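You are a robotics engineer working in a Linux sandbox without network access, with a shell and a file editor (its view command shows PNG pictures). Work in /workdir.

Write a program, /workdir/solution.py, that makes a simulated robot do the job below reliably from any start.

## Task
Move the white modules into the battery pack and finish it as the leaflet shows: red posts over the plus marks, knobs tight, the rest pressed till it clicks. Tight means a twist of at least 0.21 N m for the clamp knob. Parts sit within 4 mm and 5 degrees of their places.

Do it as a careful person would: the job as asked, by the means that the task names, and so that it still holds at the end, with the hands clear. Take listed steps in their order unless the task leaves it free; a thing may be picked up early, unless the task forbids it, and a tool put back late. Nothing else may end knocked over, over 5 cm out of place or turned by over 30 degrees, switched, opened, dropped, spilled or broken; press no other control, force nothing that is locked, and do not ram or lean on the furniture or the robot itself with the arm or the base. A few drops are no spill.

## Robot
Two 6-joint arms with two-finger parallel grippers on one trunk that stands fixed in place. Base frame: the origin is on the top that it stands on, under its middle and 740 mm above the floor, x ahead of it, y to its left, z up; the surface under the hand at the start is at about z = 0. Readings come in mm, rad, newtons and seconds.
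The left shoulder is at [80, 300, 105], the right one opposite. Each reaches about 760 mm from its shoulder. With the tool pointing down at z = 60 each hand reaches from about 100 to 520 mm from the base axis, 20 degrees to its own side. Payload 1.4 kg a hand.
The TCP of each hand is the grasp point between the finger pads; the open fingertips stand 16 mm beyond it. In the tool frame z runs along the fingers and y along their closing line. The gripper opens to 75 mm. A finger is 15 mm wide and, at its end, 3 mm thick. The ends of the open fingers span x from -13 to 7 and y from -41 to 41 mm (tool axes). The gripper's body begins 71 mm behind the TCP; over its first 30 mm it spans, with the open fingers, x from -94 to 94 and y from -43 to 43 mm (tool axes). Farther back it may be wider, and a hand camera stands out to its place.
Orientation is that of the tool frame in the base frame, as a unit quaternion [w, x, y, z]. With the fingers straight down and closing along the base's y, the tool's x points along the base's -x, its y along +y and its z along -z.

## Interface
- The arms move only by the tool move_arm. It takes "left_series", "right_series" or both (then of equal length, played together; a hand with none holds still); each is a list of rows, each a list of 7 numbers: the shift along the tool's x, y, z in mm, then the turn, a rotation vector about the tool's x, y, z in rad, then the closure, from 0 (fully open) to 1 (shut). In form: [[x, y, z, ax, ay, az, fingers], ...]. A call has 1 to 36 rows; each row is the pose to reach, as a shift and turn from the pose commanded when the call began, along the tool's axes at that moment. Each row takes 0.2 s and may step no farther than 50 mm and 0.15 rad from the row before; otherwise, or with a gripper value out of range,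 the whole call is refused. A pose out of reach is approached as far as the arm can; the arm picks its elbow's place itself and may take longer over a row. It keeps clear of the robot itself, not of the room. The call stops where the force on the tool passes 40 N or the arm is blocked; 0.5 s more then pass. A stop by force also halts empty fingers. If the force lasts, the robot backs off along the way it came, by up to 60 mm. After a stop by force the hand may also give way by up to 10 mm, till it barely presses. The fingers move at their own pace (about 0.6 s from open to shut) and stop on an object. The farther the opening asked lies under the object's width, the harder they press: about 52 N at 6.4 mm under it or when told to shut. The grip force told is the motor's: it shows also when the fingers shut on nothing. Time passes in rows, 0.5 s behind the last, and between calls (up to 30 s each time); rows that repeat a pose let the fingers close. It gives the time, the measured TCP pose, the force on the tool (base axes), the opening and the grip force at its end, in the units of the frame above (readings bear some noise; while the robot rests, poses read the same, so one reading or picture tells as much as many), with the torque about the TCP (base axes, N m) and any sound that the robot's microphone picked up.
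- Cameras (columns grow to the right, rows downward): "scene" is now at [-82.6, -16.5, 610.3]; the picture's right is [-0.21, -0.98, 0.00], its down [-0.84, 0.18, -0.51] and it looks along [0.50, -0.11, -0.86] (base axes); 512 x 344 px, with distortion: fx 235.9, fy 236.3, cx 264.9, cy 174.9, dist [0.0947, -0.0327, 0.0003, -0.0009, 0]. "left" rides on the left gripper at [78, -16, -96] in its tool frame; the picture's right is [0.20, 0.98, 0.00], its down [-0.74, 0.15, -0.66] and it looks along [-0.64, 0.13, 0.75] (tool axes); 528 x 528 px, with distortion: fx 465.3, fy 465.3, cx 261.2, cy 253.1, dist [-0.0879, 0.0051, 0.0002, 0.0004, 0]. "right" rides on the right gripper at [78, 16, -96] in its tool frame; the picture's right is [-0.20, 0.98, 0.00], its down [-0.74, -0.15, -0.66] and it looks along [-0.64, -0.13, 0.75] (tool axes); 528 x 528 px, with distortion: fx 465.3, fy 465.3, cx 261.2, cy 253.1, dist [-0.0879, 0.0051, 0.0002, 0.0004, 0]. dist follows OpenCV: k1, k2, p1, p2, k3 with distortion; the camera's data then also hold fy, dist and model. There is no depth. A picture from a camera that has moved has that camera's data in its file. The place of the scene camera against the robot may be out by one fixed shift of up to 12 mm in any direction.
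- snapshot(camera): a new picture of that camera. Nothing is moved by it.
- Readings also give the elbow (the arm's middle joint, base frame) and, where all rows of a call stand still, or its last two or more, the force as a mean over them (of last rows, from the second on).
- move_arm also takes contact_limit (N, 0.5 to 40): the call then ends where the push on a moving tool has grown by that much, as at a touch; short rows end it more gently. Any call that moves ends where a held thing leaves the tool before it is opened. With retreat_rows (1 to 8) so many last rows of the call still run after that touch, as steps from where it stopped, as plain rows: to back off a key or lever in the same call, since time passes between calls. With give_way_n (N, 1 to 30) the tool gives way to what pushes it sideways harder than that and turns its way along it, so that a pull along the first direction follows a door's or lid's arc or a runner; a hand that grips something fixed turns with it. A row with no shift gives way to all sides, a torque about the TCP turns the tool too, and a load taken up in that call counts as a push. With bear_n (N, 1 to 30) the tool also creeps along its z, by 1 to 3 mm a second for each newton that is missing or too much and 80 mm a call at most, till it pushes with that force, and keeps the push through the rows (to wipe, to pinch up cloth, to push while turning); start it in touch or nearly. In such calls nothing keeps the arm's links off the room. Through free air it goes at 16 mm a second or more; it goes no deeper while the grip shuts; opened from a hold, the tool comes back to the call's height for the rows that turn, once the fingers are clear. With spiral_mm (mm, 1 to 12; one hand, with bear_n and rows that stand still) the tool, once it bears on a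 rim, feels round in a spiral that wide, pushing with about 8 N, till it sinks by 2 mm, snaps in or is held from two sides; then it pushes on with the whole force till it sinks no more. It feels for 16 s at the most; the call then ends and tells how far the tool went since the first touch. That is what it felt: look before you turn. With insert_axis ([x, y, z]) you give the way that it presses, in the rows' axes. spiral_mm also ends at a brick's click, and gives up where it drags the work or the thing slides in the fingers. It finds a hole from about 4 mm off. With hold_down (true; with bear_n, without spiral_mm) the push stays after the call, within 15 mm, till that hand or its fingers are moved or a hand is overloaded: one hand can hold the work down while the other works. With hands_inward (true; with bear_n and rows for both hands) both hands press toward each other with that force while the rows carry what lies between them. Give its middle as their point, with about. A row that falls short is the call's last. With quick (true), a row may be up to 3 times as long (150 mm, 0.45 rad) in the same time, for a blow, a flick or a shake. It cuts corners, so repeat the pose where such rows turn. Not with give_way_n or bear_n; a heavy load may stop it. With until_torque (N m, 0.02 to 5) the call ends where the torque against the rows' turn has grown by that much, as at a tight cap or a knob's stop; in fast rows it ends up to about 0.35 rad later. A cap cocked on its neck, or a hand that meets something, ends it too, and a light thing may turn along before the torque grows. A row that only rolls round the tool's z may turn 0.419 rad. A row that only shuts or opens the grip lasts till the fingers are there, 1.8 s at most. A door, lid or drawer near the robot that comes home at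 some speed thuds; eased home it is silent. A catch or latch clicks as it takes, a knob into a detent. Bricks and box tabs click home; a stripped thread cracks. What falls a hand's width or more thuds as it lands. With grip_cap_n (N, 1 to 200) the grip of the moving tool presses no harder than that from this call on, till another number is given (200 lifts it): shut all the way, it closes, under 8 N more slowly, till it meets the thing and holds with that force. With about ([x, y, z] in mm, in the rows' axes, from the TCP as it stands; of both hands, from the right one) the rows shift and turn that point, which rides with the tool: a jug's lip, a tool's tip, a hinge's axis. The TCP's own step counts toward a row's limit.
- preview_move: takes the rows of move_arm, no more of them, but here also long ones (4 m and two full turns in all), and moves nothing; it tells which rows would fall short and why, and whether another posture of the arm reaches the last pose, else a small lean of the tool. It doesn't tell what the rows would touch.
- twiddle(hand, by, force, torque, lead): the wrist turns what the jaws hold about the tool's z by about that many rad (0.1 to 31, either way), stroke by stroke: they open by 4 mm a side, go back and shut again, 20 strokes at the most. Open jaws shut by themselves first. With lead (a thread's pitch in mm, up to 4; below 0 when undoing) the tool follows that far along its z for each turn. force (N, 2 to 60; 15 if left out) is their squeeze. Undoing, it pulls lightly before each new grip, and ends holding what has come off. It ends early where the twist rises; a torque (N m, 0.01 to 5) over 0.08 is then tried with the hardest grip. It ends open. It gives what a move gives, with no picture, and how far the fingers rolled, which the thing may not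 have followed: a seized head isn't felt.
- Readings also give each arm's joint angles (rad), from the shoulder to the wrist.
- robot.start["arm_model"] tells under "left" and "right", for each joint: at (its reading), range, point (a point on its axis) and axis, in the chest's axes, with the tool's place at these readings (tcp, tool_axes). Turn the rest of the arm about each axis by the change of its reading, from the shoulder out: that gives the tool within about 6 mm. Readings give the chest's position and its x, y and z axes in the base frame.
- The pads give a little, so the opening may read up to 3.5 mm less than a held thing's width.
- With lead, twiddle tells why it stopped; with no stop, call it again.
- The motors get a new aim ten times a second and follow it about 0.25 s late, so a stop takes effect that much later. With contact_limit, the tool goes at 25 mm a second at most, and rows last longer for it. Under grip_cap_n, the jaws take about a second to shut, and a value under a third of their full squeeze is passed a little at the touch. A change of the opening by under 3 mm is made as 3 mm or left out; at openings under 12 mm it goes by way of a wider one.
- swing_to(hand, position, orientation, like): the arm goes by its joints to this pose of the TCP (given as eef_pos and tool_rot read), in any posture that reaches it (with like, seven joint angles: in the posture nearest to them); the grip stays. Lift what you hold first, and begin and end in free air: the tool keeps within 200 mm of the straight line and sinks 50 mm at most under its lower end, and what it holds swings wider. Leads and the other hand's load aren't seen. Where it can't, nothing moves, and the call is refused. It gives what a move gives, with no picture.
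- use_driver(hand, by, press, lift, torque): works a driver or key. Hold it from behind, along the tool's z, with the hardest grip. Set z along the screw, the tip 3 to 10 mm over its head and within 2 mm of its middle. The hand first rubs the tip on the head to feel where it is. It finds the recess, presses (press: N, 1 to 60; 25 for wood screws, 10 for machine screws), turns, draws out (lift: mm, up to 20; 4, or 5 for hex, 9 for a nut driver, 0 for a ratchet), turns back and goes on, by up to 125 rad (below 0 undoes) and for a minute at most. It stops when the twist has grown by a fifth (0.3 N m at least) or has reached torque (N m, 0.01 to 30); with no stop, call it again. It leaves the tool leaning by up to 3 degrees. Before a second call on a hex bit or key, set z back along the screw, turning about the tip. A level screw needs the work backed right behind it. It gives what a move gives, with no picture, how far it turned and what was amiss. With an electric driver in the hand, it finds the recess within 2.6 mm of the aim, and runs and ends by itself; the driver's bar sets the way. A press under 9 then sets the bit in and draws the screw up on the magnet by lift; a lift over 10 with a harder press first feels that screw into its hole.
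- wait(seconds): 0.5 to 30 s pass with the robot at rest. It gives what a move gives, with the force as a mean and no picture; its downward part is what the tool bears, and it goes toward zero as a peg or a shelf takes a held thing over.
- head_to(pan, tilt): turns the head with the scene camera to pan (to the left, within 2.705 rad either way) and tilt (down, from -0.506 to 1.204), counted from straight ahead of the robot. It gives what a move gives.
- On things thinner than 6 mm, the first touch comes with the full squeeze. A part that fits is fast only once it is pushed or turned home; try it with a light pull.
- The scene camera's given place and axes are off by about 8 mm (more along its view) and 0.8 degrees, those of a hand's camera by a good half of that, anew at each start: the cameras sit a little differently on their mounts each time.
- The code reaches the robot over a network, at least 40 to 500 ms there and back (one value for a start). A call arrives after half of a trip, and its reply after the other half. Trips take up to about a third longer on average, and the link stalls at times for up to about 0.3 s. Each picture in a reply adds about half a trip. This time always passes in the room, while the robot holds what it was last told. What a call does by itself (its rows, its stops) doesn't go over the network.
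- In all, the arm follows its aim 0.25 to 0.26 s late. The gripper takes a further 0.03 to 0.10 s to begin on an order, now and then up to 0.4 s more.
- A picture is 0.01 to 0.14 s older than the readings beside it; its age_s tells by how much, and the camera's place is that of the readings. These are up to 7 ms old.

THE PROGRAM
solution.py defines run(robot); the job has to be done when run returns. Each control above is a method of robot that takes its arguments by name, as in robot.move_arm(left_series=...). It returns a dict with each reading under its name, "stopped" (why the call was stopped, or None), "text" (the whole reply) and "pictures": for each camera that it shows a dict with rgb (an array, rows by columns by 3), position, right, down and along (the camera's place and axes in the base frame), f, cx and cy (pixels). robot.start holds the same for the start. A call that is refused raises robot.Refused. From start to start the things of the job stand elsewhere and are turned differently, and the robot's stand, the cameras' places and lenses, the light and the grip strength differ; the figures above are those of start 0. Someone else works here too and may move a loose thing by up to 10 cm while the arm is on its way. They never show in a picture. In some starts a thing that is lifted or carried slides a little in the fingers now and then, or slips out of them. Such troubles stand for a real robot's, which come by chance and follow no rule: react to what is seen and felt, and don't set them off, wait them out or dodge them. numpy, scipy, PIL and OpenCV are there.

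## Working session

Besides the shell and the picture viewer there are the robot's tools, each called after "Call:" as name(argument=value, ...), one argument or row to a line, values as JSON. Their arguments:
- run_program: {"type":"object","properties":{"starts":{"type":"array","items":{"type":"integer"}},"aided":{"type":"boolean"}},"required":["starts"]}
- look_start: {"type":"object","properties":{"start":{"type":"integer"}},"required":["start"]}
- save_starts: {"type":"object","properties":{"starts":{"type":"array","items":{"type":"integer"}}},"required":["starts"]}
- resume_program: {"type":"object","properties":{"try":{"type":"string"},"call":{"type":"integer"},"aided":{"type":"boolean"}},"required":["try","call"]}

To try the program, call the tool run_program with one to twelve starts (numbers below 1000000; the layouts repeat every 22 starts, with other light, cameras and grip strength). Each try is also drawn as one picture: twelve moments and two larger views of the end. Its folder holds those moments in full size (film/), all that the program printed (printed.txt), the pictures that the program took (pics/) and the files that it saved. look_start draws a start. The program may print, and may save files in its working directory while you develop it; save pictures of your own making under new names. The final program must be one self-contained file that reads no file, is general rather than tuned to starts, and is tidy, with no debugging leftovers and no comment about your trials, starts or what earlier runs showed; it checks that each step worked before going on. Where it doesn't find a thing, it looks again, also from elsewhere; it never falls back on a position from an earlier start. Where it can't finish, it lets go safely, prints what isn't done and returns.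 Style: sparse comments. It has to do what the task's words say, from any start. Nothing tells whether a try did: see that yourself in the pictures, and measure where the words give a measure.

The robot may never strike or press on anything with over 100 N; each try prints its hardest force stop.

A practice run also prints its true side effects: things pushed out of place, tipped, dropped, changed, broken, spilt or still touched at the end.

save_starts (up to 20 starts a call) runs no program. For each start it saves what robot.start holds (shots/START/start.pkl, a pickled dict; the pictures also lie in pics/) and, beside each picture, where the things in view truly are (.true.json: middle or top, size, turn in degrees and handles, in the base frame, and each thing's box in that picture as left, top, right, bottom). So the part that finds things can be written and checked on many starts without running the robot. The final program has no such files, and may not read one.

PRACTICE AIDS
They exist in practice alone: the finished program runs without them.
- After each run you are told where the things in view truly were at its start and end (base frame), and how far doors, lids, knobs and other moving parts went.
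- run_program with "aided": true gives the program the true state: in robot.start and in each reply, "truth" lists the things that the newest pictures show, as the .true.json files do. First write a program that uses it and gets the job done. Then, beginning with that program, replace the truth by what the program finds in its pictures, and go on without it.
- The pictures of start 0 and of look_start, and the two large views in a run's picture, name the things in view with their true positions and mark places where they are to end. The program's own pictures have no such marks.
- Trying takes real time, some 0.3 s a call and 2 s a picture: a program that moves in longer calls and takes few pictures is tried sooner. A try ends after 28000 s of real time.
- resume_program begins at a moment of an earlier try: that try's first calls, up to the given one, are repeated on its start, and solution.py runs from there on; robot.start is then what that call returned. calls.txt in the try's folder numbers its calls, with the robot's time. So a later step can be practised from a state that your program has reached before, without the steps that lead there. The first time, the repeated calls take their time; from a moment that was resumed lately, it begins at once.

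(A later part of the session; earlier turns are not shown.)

```bash
cd /workdir && sed -n 1300,1700p final.py
```

```text
                        for c in np.unique(shape.skin[2])}

    def places(self, rng, R):
        """For each turn, a middle at which some point of the part would lie in line with a new patch of its colour."""
        points, _, colours = self.shape.skin
        weight = np.ravel([cv2.GaussianBlur(e.clip(0), (0, 0), 2) ** 3 + 1e-9 for e in self.novelty.values()]).reshape(len(self.novelty), -1)
        weight = (weight / np.sqrt(weight.sum(1, keepdims=True))).astype(float)
        colour, cell = np.divmod(rng.choice(weight.size, len(R), p=weight.ravel() / weight.sum()), weight.shape[1])
        counts = np.unique(colours, return_counts=True)[1]
        k = np.argsort(colours)[(np.cumsum(counts) - counts)[colour] + rng.integers(0, counts[colour])]
        offsets = np.einsum("nij,nj->ni", R, points[k])
        return self.view.on_level(self.camera, self.uv[cell], rng.uniform(5, 100, (len(R), 1)) + offsets[:, 2:]) - offsets

    def explained(self, R, centres):
        """For many turns and middles of the part: how much of it would show, weighted by its fit and plain."""
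        points, normals, colours = self.shape.skin
        R = (R.transpose(0, 2, 1) @ self.camera[:3, :3]).astype(np.float32)
        Q = points @ R + apply(inv(self.camera), centres).astype(np.float32)[:, None]
        depth, uv = np.maximum(Q[..., 2], 60), self.view.project(Q)
        area = np.maximum(-np.sum(normals @ R * Q, axis=2), 0) / depth * (300 / depth) ** 2
        area *= (lookup(self.near, uv / self.cell) < 1 / (depth - 4)) * lookup(self.view.valid, uv)
        fit = sum(np.sum(area[:, colours == c] * lookup(e, uv[:, colours == c] / self.cell), axis=1) for c, e in self.novelty.items())
        return np.array([fit, area.sum(1)]) / len(points)


def settled(shape, R, centres, relief):
    """Lets a shape sink onto the relief from many turns and middles; gives these as they come to rest."""
    slopes = np.stack(np.meshgrid(*[np.arange(-2, 3, dtype=np.float32)] * 2), -1).reshape(-1, 2)
    for step in (0.2, 0.07, 0.025):
        P = shape.skin[0][:150] @ R.transpose(0, 2, 1).astype(np.float32)
        need = relief(P[..., :2] + centres[:, None, :2]) - P[..., 2]
        heights = (need[:, None] - step * slopes @ P[..., :2].transpose(0, 2, 1)).max(2)
        a, b = step * slopes[(heights + step * np.abs(slopes).sum(1)).argmin(1)].T
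        R = Rotation.from_rotvec(np.column_stack([np.arctan(b), -np.arctan(a), 0 * a])).as_matrix() @ R
    return R, np.column_stack([centres[:, :2], heights.min(1)])


def perches(kind, glimpses, relief, rng):
    """Guesses for a part that has dropped onto other things: poses in which it could rest there, bred by their fit."""
    shape, rests = kind.shape, np.array(kind.rests + kind.falls)[:, :3, :3]
    way = rng.integers(0, len(rests), 12000)
    R = Rotation.from_euler("z", rng.uniform(0, 2 * math.pi, (len(way), 1))).as_matrix() @ rests[way]
    centres = np.vstack([glimpse.places(rng, share) for glimpse, share in zip(glimpses, np.array_split(R, len(glimpses)))])
    for age, scale in enumerate(0.2 * 0.8 ** np.arange(11)):
        if age < 6:
            R, centres = settled(shape, R, centres, relief)
        fit, area = sum(glimpse.explained(R, centres) for glimpse in glimpses)
        order = np.argsort(10 * (centres[:, 2] > 125) - fit)
        best = [order[way[order] == k][:int(2000 * scale) // len(rests)] for k in range(len(rests))]
        guesses = [(float(fit[k] / max(area[k], 0.5)), pose(centres[k], R[k]) @ pose(-shape.middle)) for k, *_ in best if fit[k] > 0.6 * fit.max()]
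        R, centres, way = (np.concatenate([values[np.concatenate(best)]] * 8) for values in (R, centres, way))
        noise = rng.normal(size=(len(way), 6)) * scale * (np.arange(len(way)) >= len(way) // 8)[:, None]
        R, centres = Rotation.from_rotvec(noise[:, 3:] * (age > 4, age > 4, 2)).as_matrix() @ R, centres + shape.radius * noise[:, :3]
    return guesses


class Ground:
    """Where the table has been seen, in cells of 10 mm."""

    def __init__(self):
        self.points = np.stack(np.meshgrid(np.arange(-150, 851, 10.0), np.arange(-950, 951, 10.0), 0.0), -1)[:, :, 0]
        self.table = np.zeros(self.points.shape[:2], bool)
        self.bare, self.outline = self.table.copy(), self.table.astype(np.uint8)

    def under(self, scene):
        mask = np.zeros(self.table.shape, np.uint8)
        for shape, T in scene:
            for solid in shape.solids if shape is TRUNK else [shape]:
                cells = (apply(T, solid.corners) - self.points[0, 0])[:, :2] / 10
                cv2.fillConvexPoly(mask, cv2.convexHull(np.round(cells).astype(np.int32)), 1)
        return mask

    def note(self, view, camera, scene):
        Q = apply(inv(camera), self.points)
        bare = (Q[..., 2] > 50) & (Q[..., 2] < 1200) & (lookup(view.like("table") * view.valid, view.project(Q)) > 0.6)
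        self.bare |= bare
        self.table |= bare | (cv2.dilate(self.under(scene), np.ones((3, 3), np.uint8)) > 0)
        cells = cv2.findNonZero(cv2.morphologyEx(self.table.astype(np.uint8), cv2.MORPH_OPEN, np.ones((5, 5), np.uint8)))
        if cells is not None:
            cv2.fillConvexPoly(self.outline, cv2.convexHull(cells), 1)

    def holds(self, P):
        return lookup(cv2.erode(self.outline, np.ones((3, 3), np.uint8)), (P - self.points[0, 0])[..., :2] / 10) > 0

    def relief(self, scene):
        """A function that gives the height of the scene at places on the table."""
        low, high, far = self.points[0, 0, :2], self.points[-1, -1, :2], 30000.0
        grid = np.stack(np.meshgrid(*(np.arange(a, b, 2.5) for a, b in zip(low, high)), far), -1)[:, :, 0]
        near = cast(grid.reshape(-1, 3) * (1, -1, 1) / far, pose((0, 0, far), rx(math.pi)), scene)[0]
        heights = (far - 1 / near).reshape(grid.shape[:2]).astype(np.float32)
        return lambda P: lookup(heights, (P - low) / 2.5)

    def near(self, point, reach):
        return np.exp(-np.sum((self.points - point)[..., :2] ** 2, axis=-1) / reach ** 2)

    def room(self, obstacles):
        free = cv2.morphologyEx(self.table.astype(np.uint8), cv2.MORPH_CLOSE, np.ones((2, 2), np.uint8)) & ~self.under(obstacles)
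        return 10 * cv2.distanceTransform(free, cv2.DIST_L2, 5)

    def unexplained(self, scene):
        """For each cell, how much table about it has neither been seen bare nor lies by something known."""
        known = cv2.dilate(self.under(scene), np.ones((3, 3), np.uint8))
        open_cells = cv2.erode(self.outline, np.ones((5, 5), np.uint8)) & ~known & ~self.bare
        return cv2.GaussianBlur(open_cells.astype(np.float32), (0, 0), 3)


LARGE, BRIGHT = (CHASSIS, FRAME, MODULE, FULL_RACK), (LINK, PLUG, MONITOR, KNOB)
SEARCH_ORDER = ((CHASSIS,), (FRAME, MODULE, FULL_RACK), (LEAFLET,), BRIGHT, (STAND,), (SPACER, RED_CAP, BLACK_CAP))


class Eyes:
    def __init__(self, robot, world):
        self.robot, self.world, self.ground = robot, world, Ground()
        self.balances, self.leads = {eye: Balance() for eye in world.at}, []
        self.last_seen, self.lost, self.glimpses = {}, set(), {}

    def view_of(self, eye, picture):
        view = View(picture, self.balances[eye])
        self.world.aim(eye, view)
        return view

    def take(self, eye):
        return self.view_of(eye, self.robot.snapshot(camera=eye)["pictures"][eye])

    def lose(self, thing, fallen=True):
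        if thing in self.world.things:
            self.world.remove(thing)
        self.last_seen[thing.kind], self.glimpses[thing.kind] = thing.T[:3, 3], []
        self.lost |= {thing.kind} if fallen else set()
        self.ground.bare &= self.ground.near(thing.T[:3, 3], 170) < 0.37

    def drop_guesses(self):
        """Forgets what rests on the head's camera as it was before the hands' cameras corrected it."""
        self.leads, self.ground.bare[:] = [], False
        for leaflet in self.world.all(LEAFLET):
            self.world.remove(leaflet)

    def lacks(self, kind):
        if kind in (FULL_RACK, SPACER) and bool(self.world.all(RACK)) != (kind is SPACER):
            return False
        return len(self.world.all(kind)) < kind.count

    def missing(self):
        return [kind for group in SEARCH_ORDER for kind in group if self.lacks(kind)]

    def shown(self, eye, view, thing):
        """The share of a thing that should show in a picture, and how much of that shows bare table instead."""
        camera, T = self.world.camera(eye)[0], self.world.where(thing)
        Q = apply(inv(camera) @ T, thing.shape.hull)
        uv = view.project(Q)
        if Q[:, 2].max() < 30 or np.any(uv.max(0) < 0) or np.any(uv.min(0) > (view.w, view.h)):
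            return 0.0, 0.0
        low, high = np.maximum(uv.min(0), -300), np.minimum(uv.max(0), 830)
        uv = np.stack(np.meshgrid(*np.linspace(low, high, 22).T), -1).reshape(-1, 2)
        uv = uv[cast(view.rays(uv), camera, [(thing.shape, T)])[2] == 0]
        if not len(uv):
            return 0.0, 0.0
        free = (cast(view.rays(uv), camera, self.world.scene(eye))[2] == self.world.things.index(thing)) * lookup(view.valid, uv)
        return float(free.mean()), float(free @ lookup(view.like("table"), uv) / (free.sum() + 1))

    def in_range(self, eye, things, farthest):
        camera, order = self.world.camera(eye)[0], []
        for thing in things:
            x, y, z = apply(inv(camera) @ self.world.where(thing), thing.shape.middle)
            if z < farthest + thing.shape.radius and max(abs(x), abs(y)) < (1.15 if eye == "scene" else 0.6) * z + 1.3 * thing.shape.radius:
                order.append(thing)
        return sorted(order, key=lambda t: KINDS.index(t.kind))

    def track(self, eye, view, things, farthest=520):
        """Fits the things that are in range; gives those that fit."""
        return [t for t in self.in_range(eye, things, farthest) if self.world.fit(eye, view, t)]

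    def look(self, eye, view=None):
        """Takes in a picture: known things are fitted, those that have gone are dropped, missing ones are sought."""
        view, world = view or self.take(eye), self.world
        farthest = 520 if eye in HANDS else 1100
        known = [t for t in world.things if t.kind is not LEAFLET and not t.hand]
        fitted = self.track(eye, view, known, farthest)
        for thing in self.in_range(eye, known, farthest):
            if thing in fitted:
                thing.support = min(thing.support + (eye in HANDS), 3)
            elif thing.loose or thing.kind is STAND:
                share, bare = self.shown(eye, view, thing)
                thing.support -= eye in HANDS and share > 0.6
                if share > 0.5 and bare > 0.55:
                    self.lose(thing)
                elif thing.support < 0:
                    self.lose(thing, fallen=False)
        self.ground.note(view, world.camera(eye)[0], [(t.shape, t.T) for t in world.things if not t.hand])
        fitted += self.discover(eye, view)
        for thing in fitted if eye in HANDS else ():
            if thing.kind is STAND:
                self.orient(eye, view, thing)
        return fitted

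    def merit(self, eye, view, thing, T):
        """How well a thing's edges would fit a picture at that pose; nothing is taken in."""
        state, P = self.world.state(), self.world.P.copy()
        thing.T = T
        merit = self.world.fit(eye, view, thing, spread(3, 3), 0.2) or 0.0
        self.world.set_state(state)
        self.world.P = P
        return merit

    def orient(self, eye, view, stand):
        """The stand's ends look much alike and its long edges fit anywhere along them, so close views try it turned and shifted."""
        poses = [[stand.T @ flat(x, 0, turn) for x in (0, -8, 8, -16, 16, -24, 24)] for turn in (0, math.pi)]
        self.world.loosen(stand.at, spread(3 * np.abs(stand.T[:3, 0]), 0))
        merits = np.array([[self.merit(eye, view, stand, T) - 0.04 * (k > 0) for k, T in enumerate(row)] for row in poses])
        stand.votes += merits[0].max() - merits[1].max()
        way = int(stand.votes < 0)
        stand.T, stand.votes = poses[way][merits[way].argmax()], abs(stand.votes)
        self.world.fit(eye, view, stand)

    def find_ends(self, eye, view, frame):
        """The frame's long edges fit wherever it lies along them, so its ends are sought by their colour."""
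        x, shifts, camera = fan(280, 4), fan(96, 4), self.world.camera(eye)[0]
        Q = apply(inv(camera) @ self.world.where(frame), np.stack(np.meshgrid(x, (-21, 0, 21), 8), -1).reshape(-1, 3))
        uv, others = view.project(Q), [entry for entry in self.world.scene(eye) if entry[0] is not frame.shape]
        steep = -Q @ camera[2, :3] > 0.55 * np.linalg.norm(Q, axis=1)
        free = (cast(view.rays(uv), camera, others)[0] * Q[:, 2] < 1.01) * lookup(view.valid, uv) * (Q[:, 2] > 40) * steep
        brass = (free * lookup(view.like("brass") - np.maximum(view.like("table"), view.like("dark")), uv)).reshape(3, -1)
        off = np.abs(x - shifts[:, None])
        scores = (off < 176) @ (brass[0] + brass[2]) + (np.abs(off - STUD) < 16) @ brass[1] - 0.04 * np.abs(shifts)
        if scores.max() > scores[len(shifts) // 2] + 5:
            frame.T = frame.T @ pose((shifts[scores.argmax()], 0, 0))
            self.world.loosen(frame.at, spread(5 * np.abs(frame.T[:3, 0]), 0))
            self.world.fit(eye, view, frame)

    def is_upended(self, eye, view, thing):
        """Whether a fallen link or cap has turned out to be the other way up; only the holes in its foot tell."""
        M, circle = inv(self.world.camera(eye)[0]) @ self.world.where(thing), np.array([rz(a)[0] for a in np.arange(12) * math.pi / 6])
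        facing = -unit(apply(M, thing.shape.middle)) @ M[:3, 2]
        for x in thing.kind.holes if thing.dropped and abs(facing) > 0.4 else ():
            uv = view.project(apply(M, np.array([2.5 * circle, 7.3 * circle]) + (x, 0, thing.shape.high[2] * (facing > 0))))
            which = cast(view.rays(uv).reshape(-1, 3), self.world.camera(eye)[0], self.world.scene(eye))[2].reshape(2, -1)
            free = (which == self.world.things.index(thing)) & (lookup(view.valid, uv) > 0.99)
            if free.sum(1).min() > 7:
                inner, outer = (np.median(ring[used], axis=0).clip(0) + 10 for ring, used in zip(lookup(view.rgb, uv), free))
                spot, body = (np.log(c[::2] / c[1]) for c in (inner, outer))
                hollow = inner.sum() < 0.89 * outer.sum() and spot @ body > 0.4 * body @ body - 0.1 * np.linalg.norm(body) - 0.01
                thing.votes += abs(facing) * (1 if hollow == (facing < 0) else -1)
        upended = thing.votes < 0
        if upended:
            thing.T, thing.votes, thing.fallen = thing.T @ pose(2 * thing.shape.middle, rx(math.pi)), -thing.votes, True
        return upended

    def merit_of_guess(self, eye, view, kind, T, doubt):
        thing = self.world.add(kind, T, doubt)
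        merit = self.merit(eye, view, thing, T)
        self.world.remove(thing)
        return merit

    def rating(self, eye, view, score, T, kind):
        """How likely a guess is: by its colours, from near by also by its edges, and less so if it has the part fallen over."""
        if eye in HANDS and score > 0.25 and kind.falls:
            score += 1.3 * self.merit_of_guess(eye, view, kind, T, LYING)
        return score - 0.12 * kind.has_fallen(T)

    def discover(self, eye, view):
        finder, found = Finder(self.world, self.ground, eye, view) if self.missing() else None, []
        for group in SEARCH_ORDER:
            guesses = [(*guess, kind) for kind in group if self.lacks(kind) for guess in finder.guesses(kind, 0.15, kind in self.lost)]
            for score, T, kind in sorted(guesses, key=lambda guess: -self.rating(eye, view, *guess)):
                if self.lacks(kind) and (kind is LEAFLET or self.is_vacant(kind, T)):
                    plain = score > 0.25 if eye in HANDS or kind is LEAFLET else score > 0.42 and kind in LARGE
                    if kind is STAND:
                        plain = plain and score > 0.5 and np.linalg.norm((T - finder.camera)[:3, 3]) < 420
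                    new = self.confirm(eye, view, kind, T) if plain else []
                    if new:
                        finder.cover([(thing.shape, thing.T) for thing in new])
                    elif kind is not LEAFLET:
                        self.leads.append((kind, T, score))
                    found += new
        for kind in (kind for kind in self.missing() if kind in self.lost and kind.mass and eye in HANDS):
            found += self.discover_perched(finder, kind)
        return found

    def discover_perched(self, finder, kind):
        glimpses = self.glimpses[kind] = self.glimpses.get(kind, [])[-5:] + [Glimpse(finder, kind.shape)]
        relief = self.ground.relief([(t.shape, t.T) for t in self.world.things if not t.hand] + [(TRUNK, np.eye(4))])
        guesses = [guess for guess in perches(kind, glimpses, relief, self.world.rng) if guess[0] > 0.08]
        for score, T in sorted(guesses, key=lambda guess: -guess[0] - self.merit_of_guess(finder.eye, finder.view, kind, guess[1], PERCHED))[:1]:
            new = self.confirm(finder.eye, finder.view, kind, T, PERCHED) if score > 0.2 else []
            self.leads.append((kind, T, 2 * score))
            return new
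        return []

    def is_vacant(self, kind, T, overlap=10.0, without=None):
        vague = (LEAFLET, STAND) if kind in BRIGHT else (LEAFLET,)
        others = [(t.shape, t.T) for t in self.world.things if not t.hand and t.kind not in vague and t is not without]
        centre = apply(T, kind.shape.middle)[None]
        return all(gap_between(kind.shape, T, shape, at, 1) > -overlap and shape.distance(apply(inv(at), centre), 1) > 0
                   for shape, at in others + [(TRUNK, np.eye(4))])

    def confirm(self, eye, view, kind, T, doubt=None):
        """Adds a thing where its edges bear the guess out, with what belongs to it."""
        world = self.world
        thing = world.add(kind, T, doubt if doubt is not None else LYING if kind in (MONITOR, PLUG) or T[2, 2] < 0.9 else ON_TABLE)
        thing.fallen, thing.dropped = kind.has_fallen(T), kind in self.lost
        if kind is LEAFLET:
            return [thing]
        least = (0.5 if eye in HANDS else 0.35) + 0.03 * thing.fallen
        shows = self.shown(eye, view, thing)[0] > (0.4 if kind in LARGE else 0.6) + 0.15 * thing.fallen
        if not shows or not world.fit(eye, view, thing, spread(3, 3), least) or not self.is_vacant(kind, thing.T, 4.5, thing):
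            world.remove(thing)
            return []
        like, tight = world.place(thing), spread((1, 1, 0.1), (0.2, 0.2, 0.7))
        if kind is FULL_RACK:
            spacers = [world.add(SPACER, thing.T @ slot, tight, like) for slot in SLOTS]
            rack = world.add(RACK, thing.T, tight, world.place(thing))
            world.remove(thing)
            return spacers + [rack]
        if kind is FRAME and not world.all(REST):
            return [thing, world.add(REST, shifted(thing.T, (0, 0, -14)), 3 * tight, like)]
        return [thing]


# Driving an arm: its joints are soft and stick, so each is led by what it is expected to trail.

STIFFNESS = np.array([80.0, 80.0, 80.0, 10.0, 10.0, 10.0])
LEAD = np.array([0.0, 0.0, 0.0, 0.6, 0.6, 0.5])
AIM_NOISE = spread(0.55, 0.115)
FULL_GAP = 75.0


class Trouble(Exception):
    pass


class NoWay(Trouble):
    pass


class Slip(Trouble):
    pass


class Missing(Trouble):
    pass


class Lag:
    """Learns how far each joint rests short of its command, by its load and the way it moved last."""

    def __init__(self):
        self.x = np.zeros((6, 6))
        self.x[:, 2] = np.array([0.45, 0.9, 1.1, 1.35, 1.05, 0.75]) * DEG
        self.x[1:3, 3] = 0.02 * DEG
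        sd = np.column_stack([np.full(6, 0.25), 3 / STIFFNESS, [0.15, 0.35, 0.35, 0.35, 0.3, 0.25], 3 / STIFFNESS,
                              np.full(6, 0.1), np.full(6, 0.08)]) * DEG
        self.local = sd[:, 4:]
        self.P = np.array([np.diag(row ** 2) for row in sd])
        self.at = np.zeros(6)

    @staticmethod
    def terms(weight, way):
        return np.column_stack([np.ones(6), weight, way, way * np.abs(weight), np.ones(6), way])

    def expected(self, weight, way):
        return np.sum(self.x * self.terms(weight, way), axis=1)

    def learn(self, q, weight, way, lag, noise):
        keep, self.at = math.exp(-np.abs(q - self.at).max() / 0.6 - 0.02), q
        fade = np.array([1, 1, 1, 1, keep, keep])
        self.x *= fade
        self.P *= np.outer(fade, fade)
        self.P[:, [4, 5], [4, 5]] += self.local ** 2 * (1 - keep ** 2)
        for j in np.flatnonzero(way):
            h = self.terms(weight, way)[j]
            gain, miss = self.P[j] @ h, lag[j] - h @ self.x[j]
            variance = h @ gain + noise[j]
            variance *= max(1.0, abs(miss) / (2 * math.sqrt(variance)))
            self.x[j] += gain * miss / variance
            self.P[j] -= np.outer(gain, gain) / variance


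def eased(count):
    t = np.arange(1, count + 1) / count
    return t * t * (3 - 2 * t)


def ways_along(path):
    """The way in which each joint is to be led in each row of a path, and how far it goes after its last turn."""
    way, extreme, turn, ways = np.zeros(6), path[0], path[0], []
    for q in list(path[2:]) + [path[-1]]:
        moved = q - extreme
        turning = (np.abs(moved) > 0.06 * DEG) & (np.sign(moved) != way)
        way, turn = np.where(turning, np.sign(moved), way), np.where(turning, extreme, turn)
        extreme = np.where(moved * way > 0, q, extreme)
        ways.append(way)
    return np.array(ways), np.where(turn == path[0], np.inf, np.abs(extreme - turn))


class Arm:
    def __init__(self, robot, world, hand):
        self.robot, self.world, self.hand = robot, world, hand
        self.posture, self.lag = world.arms[hand], Lag()
        self.closure, self.push, self.push_at = 0.0, 0.0, np.zeros(3)
        self.sounds, self.other, self.adrift = [], None, False
        self.read(robot.start)
```

```bash
cd /workdir && sed -n 1700,2180p final.py
```

```text
        self.read(robot.start)
        self.command = self.reading

    def read(self, reply):
        self.reading = pose(reply[self.hand + "_eef_pos"], from_quat(reply[self.hand + "_tool_rot"]))
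        self.posture.q = ik(self.hand, self.reading)[0]
        self.posture.gap = float(reply[self.hand + "_finger_gap"])
        self.torque = np.array(reply[self.hand + "_torque"], float)

    def call(self, name, **arguments):
        reply = getattr(self.robot, name)(**arguments)
        self.read(reply)
        self.other.read(reply)
        if reply.get("heard"):
            self.sounds.append(str(reply["heard"]))
        for arm in (self, self.other) if reply.get("stopped") else ():
            arm.command, arm.adrift = arm.reading, True
        return reply

    def heard(self, *words):
        return any(word in sound for sound in self.sounds for word in words)

    @property
    def tool(self):
        return self.world.tool(self.hand)

    def anchor(self):
        """Makes the commanded pose a known one; a stop of either arm leaves it unknown."""
        self.push, self.posture.push = 0.0, np.zeros(6)
        T = fk(self.hand, self.led(self.posture.q, np.zeros(6), 0.0)[0])
        self.adrift = True
        with contextlib.suppress(self.robot.Refused):
            if not self.call("swing_to", hand=self.hand, position=T[:3, 3].tolist(), orientation=to_quat(T[:3, :3]),
                             like=joints_as_read(self.hand, self.posture.q))["stopped"]:
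                self.command, self.adrift = T, False

    def led(self, q, way, push):
        """The command under which the joints rest at q, pushing down with that force."""
        frames = chain(self.hand, q)
        own, weight = own_weight(frames), self.posture.weight(frames)
        exerted = torque_of(frames, apply(frames[-1], self.push_at), np.array([0, 0, -push]))
        return q + self.lag.expected(weight, way) + (exerted + own - weight) / STIFFNESS, weight, exerted

    def send(self, commands, **limits):
        """Gives True where one of the limits has ended the move."""
        poses = [self.command]
        for target in commands:
            T = fk(self.hand, within_limits(target, 0.005))
            parts = int(max(np.linalg.norm(T[:3, 3] - poses[-1][:3, 3]) / 46, angle_between(T, poses[-1]) / 0.135)) + 1
            poses += [blend(poses[-1], T, k / parts) for k in range(1, parts + 1)]
        for first in range(1, len(poses), 36):
            steps = [inv(self.command) @ T for T in poses[first:first + 36]]
            rows = [[*D[:3, 3].tolist(), *rotvec(D[:3, :3]).tolist(), self.closure] for D in steps]
            reply = self.call("move_arm", **{self.hand + "_series": rows}, **limits)
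            short = any("out of reach" in key for key in reply)
            if reply["stopped"] or short:
                self.command = self.reading
                self.anchor()
            else:
                self.command = poses[first:first + 36][-1]
            if reply["stopped"] and limits:
                return True
            if reply["stopped"]:
                raise (Slip if "left the tool" in reply["stopped"] else Trouble)(reply["stopped"].split(";")[0])
            if any("leant on" in key for key in reply):
                raise Trouble(f"the {self.hand} arm touches something")
            if short and first + 36 < len(poses):
                raise Trouble(f"the {self.hand} arm falls short")
        return False

    def follow(self, path, push=0.0, touching=False, **limits):
        """Takes the joints through a path of readings, while the downward push goes over to that force."""
        if self.adrift and not self.push:
            self.anchor()
        count = max(len(path), math.ceil(abs(push - self.push) / 4))
        path = np.array([self.posture.q] + list(path) + [path[-1]] * (count - len(path) + 2))
        pushes = self.push + (push - self.push) * np.minimum(np.arange(1, len(path)) / count, 1)
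        ways, run = ways_along(path)
        commands = [self.led(q, way, force)[0] + LEAD * step
                    for q, way, force, step in zip(path[1:], ways, pushes, np.diff(path, axis=0))]
        resting, weight, exerted = self.led(path[-1], np.zeros(6), push)
        touching = touching or push or self.push
        self.push, self.posture.push = push, exerted
        if self.send(commands + ([] if push else [resting]), **limits):
            return True
        self.posture.way = np.where(ways[-1] != 0, ways[-1], self.posture.way)
        if not touching:
            if np.linalg.norm(fk(self.hand, path[-1])[:3, 3] - self.reading[:3, 3]) > 22:
                self.relax()
                raise Trouble(f"the {self.hand} arm is held up")
            inverse = np.linalg.pinv(jacobian(chain(self.hand, path[-1])))
            lag = self.lag.expected(weight, ways[-1]) + path[-1] - self.posture.q
            self.lag.learn(path[-1], weight, ways[-1] * (run > 0.5 * DEG), lag, inverse ** 2 @ AIM_NOISE ** 2 + (0.05 * DEG) ** 2)
        return False

    def joints_for(self, T):
        return self.world.joints_for(self.hand, T, self.posture.way)

    def line(self, A, B, step=20.0):
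        count = math.ceil(1.5 * max(np.linalg.norm(B[:3, 3] - A[:3, 3]) / step, angle_between(A, B) / 0.08))
        return [self.joints_for(blend(A, B, s)) for s in eased(max(count, 3))]

    def move(self, T, step=20.0, **how):
        return self.follow(self.line(self.tool, T, step), **how)

    def miss(self, T, points):
        """How far points that ride with the tool are from their places at pose T; height counts for less."""
        return float(np.linalg.norm((apply(self.tool, points) - apply(T, points)) * (1, 1, 0.5), axis=1).max())

    def settle(self, T, points, within, tries=5):
        for attempt in range(tries):
            if self.miss(T, points) < within * (1 + 0.15 * attempt):
                break
            self.move(T, 10)
        return self.miss(T, points)

    def relax(self):
        self.follow([self.posture.q], touching=True)

    def holds(self, width):
        return self.closure == 1 and -5 < self.posture.gap - width < 4.5

    def grip(self, gap):
        self.closure = float(np.clip(1 - gap / FULL_GAP, 0, 1))
        self.call("move_arm", **{self.hand + "_series": [[0.0] * 6 + [self.closure]]})


# Planning: room for the arm, paths, and the grasps and stopovers that bring a part to its place.

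ROOMY, HEADROOM, LEAST_MARGIN = 15.0, 88.0, 0.04
TUCKS = [(-0.12, 1.82, 1.1, 0), (-0.1, 1.65, 1.23, 0), (-0.2, 1.55, 1.3, 0), (-0.35, 1.55, 1.25, 0)]


class Stop:
    """A place for a part; mouth is the height over it at which the part meets the rim of what takes it."""

    def __init__(self, where, turn=0.0, mouth=0.0, base=None, seat=None, cost=0.0):
        self.where, self.turn, self.mouth, self.base, self.seat, self.cost = where, turn, mouth, base, seat, cost

    def pose(self, rise=0.0):
        return shifted(self.where() @ flat(0, 0, self.turn), (0, 0, rise))


Route = collections.namedtuple("Route", "cost hand grasp stop tools")


def berth(hand, q, gaps):
    """How far hand and wrist, at these readings, stay outside the room that the robot keeps clear about itself."""
    frames, column = chain(hand, q), arm_foot(hand) * (1, -1, 1)
    tools, shoulder = frames[-1], frames[1]
    fingers = np.vstack([FINGER_BALLS * (1, s, 1, 1) for s in BOTH])
    balls = np.vstack([fingers, HAND_BALLS * (1, SIDE[hand], 1, 1)])
    P = np.einsum("nij,kj->nki", tools[:, :3, :3], balls[:, :3]) + tools[:, None, :3, 3]
    P[:, :len(fingers)] += np.sign(fingers[:, 1:2]) * (np.reshape(gaps, (-1, 1)) / 2 * tools[:, :3, 1])[:, None]
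    least = np.min([np.linalg.norm(F[:, :2, 3] - column[:2], axis=1) for F in frames[3:5]], axis=0) - PARKED_RADIUS - WRIST_RADIUS
    block = (frames[3] @ (*WRIST_BLOCK[:3], 1))[:, None, :3]
    for points, radii, rods in ((P, balls[:, 3], [MAST, *FIXED_RODS, (column + 80 * Z, column + 370 * Z, PARKED_RADIUS)]),
                                ((P - shoulder[:, None, :3, 3]) @ shoulder[:, :3, :3], balls[:, 3], SHOULDER_RODS),
                                (block, WRIST_BLOCK[3], [MAST])):
        for a, b, radius in rods:
            along = np.subtract(b, a)
            off = points - a - np.clip((points - a) @ along / (along @ along), 0, 1)[..., None] * along
            least = np.minimum(least, (np.linalg.norm(off, axis=-1) - radii).min(1) - radius)
    return least


def turns_of(kind):
    return np.arange(0, 2 * math.pi - 0.01, kind.period if kind.period > 1 else math.pi / 6)


class Planner:
    def __init__(self, world, ground):
        self.world, self.ground = world, ground
        self.failures = []

    def margin(self, hand, T):
        return self.world.rough_joints(hand, T)[1]

    def easiest(self, hand, tools):
        """The first of these poses that is well within reach and clear of the robot, or else the best of them."""
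        q, margins = self.world.rough_joints(hand, np.array(tools))
        return tools[np.minimum(np.minimum(margins / 0.12, (berth(hand, q, self.world.arms[hand].gap) - 4) / 12), 1).argmax()]

    def obstacles(self, hand=None, without=None):
        found = [(t.shape, t.T) for t in self.world.things if not t.hand and t is not without] + [(TRUNK, np.eye(4))]
        for other in HANDS if hand else ():
            if other != hand:
                arm = self.world.arms[other]
                frames = self.world.links(other, arm.q)
                found += [(LINKS[0], frames[0])] + list(zip(BERTHS, frames))[1:]
                found += [(arm.held.shape, self.world.where(arm.held))] if arm.held else []
        return found

    @staticmethod
    def room_for(shape, T, obstacles, most=ROOMY):
        return min([most] + [gap_between(shape, T, other, at, most) for other, at in obstacles])

    @staticmethod
    def hand_parts(T, gap, held):
        return [(fingers_shape(round(gap)), T, 0), (CASING, T, 2)] + ([(held.shape, T @ held.T, 0)] if held else [])

    def lowest(self, T, gap, held):
        return min(apply(at, shape.hull)[:, 2].min() - extra for shape, at, extra in self.hand_parts(T, gap, held))

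    def room(self, hand, T, gap, obstacles, held=None, most=ROOMY):
        """The least distance of arm, hand and load from the table and the obstacles; the bulkier parts need more."""
        q = self.world.rough_joints(hand, T)[0]
        frames = self.world.links(hand, q)
        least = min(most, self.lowest(T, gap, held), berth(hand, q[None], gap)[0] - 3)
        for shape, at, extra in self.hand_parts(T, gap, held):
            least = self.room_for(shape, at, obstacles, least + 2.5 * extra) - 2.5 * extra
        if held:
            least = self.room_for(held.shape, T @ held.T, list(zip(LINKS, frames))[:2], least)
        for shape, at in list(zip(LINKS, frames))[2:]:
            least = min(least, apply(at, shape.hull)[:, 2].min() - 8, self.room_for(shape, at, obstacles, least + 8) - 8)
        return least

    def opening(self, hand, T, width, obstacles):
        """The gap to open to at a grasp, and the room that is then left on the fingers' tighter side."""
        best = (-np.inf, FULL_GAP)
        for gap in np.minimum(width + np.array([20, 14, 10, 7]), FULL_GAP):
            fingers, inside = fingers_shape(round(gap)), (gap - width) / 2
            if inside > best[0]:
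                above = apply(T, fingers.hull)[:, 2].min() + 4
                best = max(best, (min(self.room_for(fingers, T, obstacles, 8), above, inside), float(gap)))
        return best[1], min(best[0], self.room(hand, T, best[1], obstacles, most=8))

    def clear_rise(self, thing, T):
        obstacles = self.obstacles(without=thing)
        rises = (h for h in range(20, 120, 8) if self.room_for(thing.shape, shifted(T, (0, 0, h)), obstacles) > 7)
        return next(rises, 120)

    def raised(self, hand, q, height):
        """A posture with the tool at that height: straight up as far as that goes, then by the shoulder."""
        T = fk(hand, q)
        for z in np.arange(T[2, 3] + 10, height + 5, 10):
            higher, margin = ik(hand, shifted(T, (0, 0, z - T[2, 3])))
            if margin < 0.08:
                break
            q = higher
        while fk(hand, q)[2, 3] < height - 6 and q[1] > -1.2:
            q = q - (0, 0.02, 0, 0, 0, 0)
        return q

    def detours(self, hand, start, goal):
        """Postures to go by, the plainest first."""
        low = max(fk(hand, q)[2, 3] for q in (start, goal))
        yield []
        ups = [[self.raised(hand, q, low + h) for q in (start, goal)] for h in (0, 25, 55, 90, 140, 200)]
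        yield from ups[:4]
        for up, tuck in zip(ups[1:], TUCKS):
            tucked = [np.array([q[0], *tuck, q[5]]) for q in (start, goal)]
            yield from ([up[0], *between, up[1]] for between in ([np.mean(tucked, 0)], tucked[:1], tucked[1:], tucked))
        yield from ups[4:] + [tucked]
        rng = self.world.rng
        for _ in range(150):
            ends = [((start, goal), *ups)[k][side] for side, k in enumerate(rng.integers(0, 4, 2))]
            between = np.clip(ends + rng.normal(size=(2, 6)) * (0.5, 0.3, 0.4, 0.4, 0.3, 0.6), Q_LOW + 0.45, Q_HIGH - 0.1)
            yield [ends[0], *between[rng.random(2) < 0.65], ends[1]]

    def path(self, hand, goal):
        """Rows of joint readings from here to the readings goal: high enough for what may have been moved, low with a load."""
        arm, obstacles = self.world.arms[hand], self.obstacles(hand)

        def survey(q):
            T = self.world.arm_pose(hand, q, arm.way)
            return self.room(hand, T, arm.gap, obstacles, arm.held), self.lowest(T, arm.gap, arm.held), T[:3, 3]

        rooms, heights, ends = map(np.array, zip(survey(arm.q), survey(goal)))
        best = (np.inf, None)
        for count, between in enumerate(self.detours(hand, arm.q, goal)):
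            rows, lack = rows_through(hand, [arm.q, *between, goal]), 0.0
            for q in rows[:-1]:
                room, height, at = survey(q)
                far = np.linalg.norm(ends - at, axis=1)
                lack = max(lack, min(ROOMY - 1, *(rooms - 2 + 0.2 * far)) - room, 0.2 * (min(HEADROOM, *(heights - 6 + 0.6 * far)) - height))
                lack = max(lack, 0.06 * (height - max(160, *heights)) * bool(arm.held))
                lack = lack if room > min(7, *(rooms - 2 + 0.05 * far)) else np.inf
                if lack >= best[0]:
                    break
            best = min(best, (lack, rows), key=lambda option: option[0])
            if best[0] <= 0.2 * max(count - 16, 0):
                return best[1]
        raise NoWay(f"no free way for the {hand} arm")

    def spots(self, thing, most):
        """Free places on the table, the roomiest first."""
        size = np.sort(thing.shape.high - thing.shape.low)[1] / 2
        room = self.ground.room(self.obstacles(without=thing))
        cells = self.ground.points
        usable = (room > size + 14) & (cells[..., 0] > 70) & (cells[..., 0] < 540) & (np.abs(cells[..., 1]) < 560)
        merit = np.where(usable, np.minimum(room - size, 70) - 0.12 * np.abs(cells[..., 1]), -np.inf)
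        found = []
        while len(found) < most and np.isfinite(merit.max()):
            found.append(cells[np.unravel_index(merit.argmax(), merit.shape)])
            merit[np.linalg.norm(cells - found[-1], axis=-1) < 65] = -np.inf
        return found

    def table_stops(self, thing, ways=None):
        """Places on the table for these rests and costs; else for the part as it is laid out or, less safely, otherwise."""
        laid_out, *standing = thing.kind.rests
        ways = ways or [(laid_out, 0.0)] + [(T, 1.5 if thing.kind is PLUG else 2.5) for T in standing] + \
            [(T, 2.0) for T in thing.kind.falls * thing.fallen]
        return [Stop(lambda T=flat(*spot[:2], yaw) @ rest: T, cost=cost) for spot in self.spots(thing, 32 if len(ways) < 3 else 16)
                for rest, cost in ways for yaw in np.arange(12) * math.pi / 6]

    def costs(self, tools, grasps, rises, margins):
        """For each pose of a part, hand and grasp: how awkward it is, by the arm's limits, the tool's lean and what has failed."""
        lean, slack = np.arccos(np.clip(-tools[..., 2, 2], -1, 1)), margins <= LEAST_MARGIN
        lowest = np.minimum((tools[..., 2, :3] @ CASING.hull.T).min(-1) - 3, (tools[..., 2, :3] @ fingers_shape(40).hull.T).min(-1))
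        base = np.where((lean < 1.12 + 0.06 * slack) & (lowest + tools[..., 2, 3] > 0.5), 1.5 * lean ** 2 + [g.cost for g in grasps], np.inf)
        above = tools.copy()
        above[..., 2, 3] += np.array(rises)[:, None]
        gaps, costs = np.broadcast_to([g.span + 10 for g in grasps], lean.shape), []
        for hand in HANDS:
            q, margin = self.world.rough_joints(hand, tools)
            margin = np.minimum(margin, self.margin(hand, above) + 0.02)
            cost = np.where(margin > margins, base + 30 * np.maximum(0.3 - margin, 0) ** 2 + 60 * np.maximum(0.085 - margin, 0), np.inf)
            near = np.isfinite(cost) & (tools[..., 0, 3] < 380)
            if near.any():
                clear = berth(hand, q[near], gaps[near])
                cost[near] += np.where(clear > 4, np.maximum(22 - clear, 0) ** 2 / 90, np.inf)
            for T in (T for by, T in self.failures if by == hand):
                turn = np.arccos(np.clip((np.sum(tools[..., :3, :3] * T[:3, :3], axis=(-1, -2)) - 1) / 2, -1, 1))
                cost += 2.5 * np.exp(-turn / 0.3 - np.sum((tools[..., :3, 3] - T[:3, 3]) ** 2, axis=-1) / 50 ** 2)
            costs.append(cost)
        return np.stack(costs, 1)

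    def possible(self, thing, grasps):
        """Yields hand and grasp wherever there is reach and room to take a part as it lies, the handiest first."""
        tools = np.array([thing.T @ g.entry for g in grasps]).reshape(1, -1, 4, 4)
        cost, obstacles = self.costs(tools, grasps, [12], LEAST_MARGIN)[0], self.obstacles(without=thing)
        for k in np.argsort(cost, axis=None)[:min(np.isfinite(cost).sum(), 400)]:
            hand, grasp = HANDS[k // len(grasps)], grasps[k % len(grasps)]
            if self.opening(hand, thing.T @ grasp.entry, grasp.span, obstacles)[1] > 0.8:
                yield hand, grasp

    def makeshifts(self, thing, most=30):
        """Grasps off the middle or askew by which a part that lies badly can be taken at all."""
        grasps = [Grasp(g.T, g.width, g.cost + 1 + (skew / 0.2) ** 2, skew, thing.T[2, :3])
                  for g in thing.kind.grasps + thing.kind.makeshifts + thing.kind.rightings * thing.fallen for skew in fan(0.42, 0.14)]
        return [grasp for _, grasp in itertools.islice(self.possible(thing, grasps), most)]

    def drag(self, thing):
        """Hand, grasp and shift by which a part that is out of reach can be drawn nearer, by its far edge or a handle."""
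        if min(np.linalg.norm(thing.T[:3, 3] - arm_foot(hand)) for hand in HANDS) < 400:
            return None
        up, obstacles = thing.T[2, :3], self.obstacles(without=thing)
        grasps = [Grasp(shifted(g.T, -up * abs(tilt) * g.width / 7), g.width, g.cost + (tilt / 0.25) ** 2, tilt, np.cross(g.T[:3, 1], up), 12)
                  for g in thing.kind.makeshifts if g.T[:3, 2] @ up < -0.75 for tilt in fan(0.6, 0.1)] + thing.kind.handles
        spare = min(10, self.room_for(thing.shape, thing.T, obstacles))
        for hand, grasp in self.possible(thing, grasps):
            T, inward = thing.T @ grasp.entry, unit((arm_foot(hand) - thing.T[:3, 3]) * (1, 1, 0))
            shifts = [np.zeros(3)]
            for turn in (0, 0.4, -0.4, 0.8, -0.8):
                for shift in np.arange(10, 121, 10)[:, None] * (rz(turn) @ inward):
                    if (self.room_for(thing.shape, shifted(thing.T, shift), obstacles) < spare
                            or self.margin(hand, shifted(T, shift)) < LEAST_MARGIN
                            or self.room(hand, shifted(T, shift), grasp.span + 7, obstacles) < 0.8):
                        break
                    shifts.append(shift)
            shift = max(shifts, key=inward.dot)
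            if shift @ inward > 25:
                return hand, grasp, shift
        return None

    def route(self, thing, goals, stopovers=()):
        """The cheapest way to one of the goals, if any: hand, grasp and stop of its first leg, and the tools' poses on all of it."""
        best = self.search(thing, goals, [])
        if best is None or best.cost > 4:
            stopovers = list(stopovers) + self.table_stops(thing)
            best = self.search(thing, goals, stopovers)
            if not thing.hand and (best is None or best.cost > 6):
                best = self.search(thing, goals, stopovers, self.makeshifts(thing)) or best
        return best

    def search(self, thing, goals, stopovers, makeshifts=()):
        grasps = thing.kind.grasps + thing.kind.rightings * thing.fallen
        plain, ends = len(grasps), slice(1, 1 + len(goals))
        grasps += [Grasp(inv(thing.T), thing.width)] if thing.hand else makeshifts
        stops = [None] + goals + stopovers
        poses = [self.world.where(thing)] + [stop.pose() for stop in stops[1:]]
        tools = np.array(poses)[:, None] @ np.array([g.T for g in grasps])
        tools[0] = poses[0] @ np.array([g.entry for g in grasps])
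        rises = [12] + [self.clear_rise(thing, goals[0].pose())] * len(goals) + [25 + stop.mouth for stop in stopovers]
        margins = np.full(tools.shape[:2], 0.085)
        margins[0] = margins[:, plain:] = LEAST_MARGIN
        puts = self.costs(tools, grasps, rises, margins)
        if thing.kind is KNOB:
            for k, hand in enumerate(HANDS):
                puts[ends, k] += 25 * (1 + tools[ends, :, 2, 2]).clip(0) ** 0.5 + (ik(hand, tools[ends])[0][..., 5] + 1.6).clip(0)
        picks = puts.copy()
        if thing.kind in (MONITOR, PLUG) and goals[0].seat:
            puts[ends] += 15 * (1 + tools[ends, None, :, 2, 2])
        picks[1:, :, plain:] = np.inf
        puts[1:] += np.array([stop.cost for stop in stops[1:]])[:, None, None]
        if thing.hand:
            puts[ends, :, -1] += 5 * thing.setbacks ** 2
            picks[0] = np.inf
            picks[0, HANDS.index(thing.hand), -1] = 0
        else:
            puts[[bool(stop and stop.base) for stop in stops], :, plain:] = np.inf
        picks, puts = picks.reshape(len(stops), -1), puts.reshape(len(stops), -1)
        obstacles, checked = self.obstacles(without=thing), {(0, picks[0].argmin())} if thing.hand else set()
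        for _ in range(900):
            total, legs = cheapest(picks, puts, len(goals))
            if not np.isfinite(total):
                return None
            touched = {(node, label) for start, label, stop in legs for node in (start, stop)}
            if checked.issuperset(touched):
                _, label, stop = legs[0]
                ahead = [(HANDS[label // len(grasps)], tools[node, label % len(grasps)]) for node, label in touched if node]
                return Route(total, HANDS[label // len(grasps)], grasps[label % len(grasps)], stops[stop], ahead)
            for node, label in touched - checked:
                checked.add((node, label))
                hand, k = HANDS[label // len(grasps)], label % len(grasps)
                room = self.opening(hand, tools[node, k], grasps[k].width if node else grasps[k].span, obstacles)[1]
                more = 0.15 * max(6 - room, 0) if room > (-0.5 if thing.hand and k == plain else 0.8) else np.inf
                if node > len(goals) and not stops[node].base:
                    more += 2 * (room < 3)
                    if self.room_for(thing.shape, poses[node], obstacles) < 12:
                        puts[node] = np.inf
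                picks[node, label] += more
                puts[node, label] += more
        return None

    def view_pose(self, hand, target, distance, aside=0.0):
        """A free pose of the tool from which its camera sees a point, from about that far and that far round."""
        other = next(name for name in HANDS if name != hand)
        screens = [(TRUNK, np.eye(4)), (CASING, self.world.tool(other))] + list(zip(LINKS, chain(other, self.world.arms[other].q)))
        arm, mount, obstacles = self.world.arms[hand], self.world.mount(hand), self.obstacles(hand)
        bearing = math.atan2(*(target - arm_foot(hand))[1::-1])
        eye, sight = mount[:3, 3], mount[:3, :3] @ unit((0, -0.2, 1))
        grid = np.meshgrid(fan(3.0, 0.3), fan(0.75, 0.15), fan(0.6, 0.3), (0.7, 0.85, 1, 1.2, 1.5))
        turn, lean, tilt, farther = (values.ravel() for values in grid)
        tools = np.tile(np.eye(4), (len(turn), 1, 1))
        tools[:, :3, :3] = Rotation.from_euler("ZYX", np.column_stack([bearing + turn, math.pi - lean, tilt])).as_matrix()
        tools[:, :3, 3] = target - np.einsum("nij,nj->ni", tools[:, :3, :3], eye + sight * distance * farther[:, None])
        q, margins = self.world.rough_joints(hand, tools)
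        costs = np.abs(turn - aside) + 1.5 * np.abs(lean + 0.3) + 3 * np.abs(farther - 1) + 2 * np.abs(tilt)
        usable = np.flatnonzero((margins > 0.1) & (q[:, 0] * SIDE[hand] > -1.75) & (tools[:, 2, 3] > HEADROOM + 30))
        for k in usable[np.argsort(costs[usable])][:300]:
            line = np.linspace(apply(tools[k], eye), target, 20)[:-1]
            own = list(zip(LINKS, chain(hand, q[k])))[:2]
            if all(shape.distance(apply(inv(at), line), 15) > 8 for shape, at in screens + own) and \
                    self.room(hand, tools[k], arm.gap, obstacles, arm.held, 30) > 25:
                return tools[k]
        return None


def cheapest(picks, puts, goals, stopover=3.0):
    """The cheapest chain of at most four legs from node 0 to one of the next nodes: its cost and (start, label, stop) of each."""
    labels = np.arange(picks.shape[1])
    to = puts[1:1 + goals].argmin(0) + 1
    values, steps = [puts[to, labels]], [(to, None)]
    for _ in range(3 * (len(picks) > 1 + goals)):
        onward = picks + values[-1]
        onward[:1 + goals] = np.inf
        through = puts + onward.min(1)[:, None] + stopover
        to = through.argmin(0)
        values.append(through[to, labels])
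        steps.append((to, onward.argmin(1)))
    totals = picks[0] + np.array(values)
    depth, label = np.unravel_index(totals.argmin(), totals.shape)
    legs, start = [], 0
    for to, following in steps[depth::-1]:
        legs.append((start, label, to[label]))
        start, label = to[label], None if following is None else following[to[label]]
    return float(totals.min()), legs


def rows_through(hand, postures):
    """Joint readings, row by row, along straight lines between postures, slowing down at each."""
    rows = []
    for a, b in zip(postures, postures[1:]):
        poses = [fk(hand, a + s * (b - a)) for s in np.linspace(0, 1, 6)]
        length = sum(max(np.linalg.norm(B[:3, 3] - A[:3, 3]) / 36, angle_between(A, B) / 0.11) for A, B in zip(poses, poses[1:]))
        count = math.ceil(length) + 3
        speed = np.minimum(np.minimum(np.arange(count) + 1, count - np.arange(count) - 0.5), 3)
        rows += [a + s * (b - a) for s in np.cumsum(speed) / speed.sum()] if length > 0.01 else []
    return rows or [postures[-1]]
```

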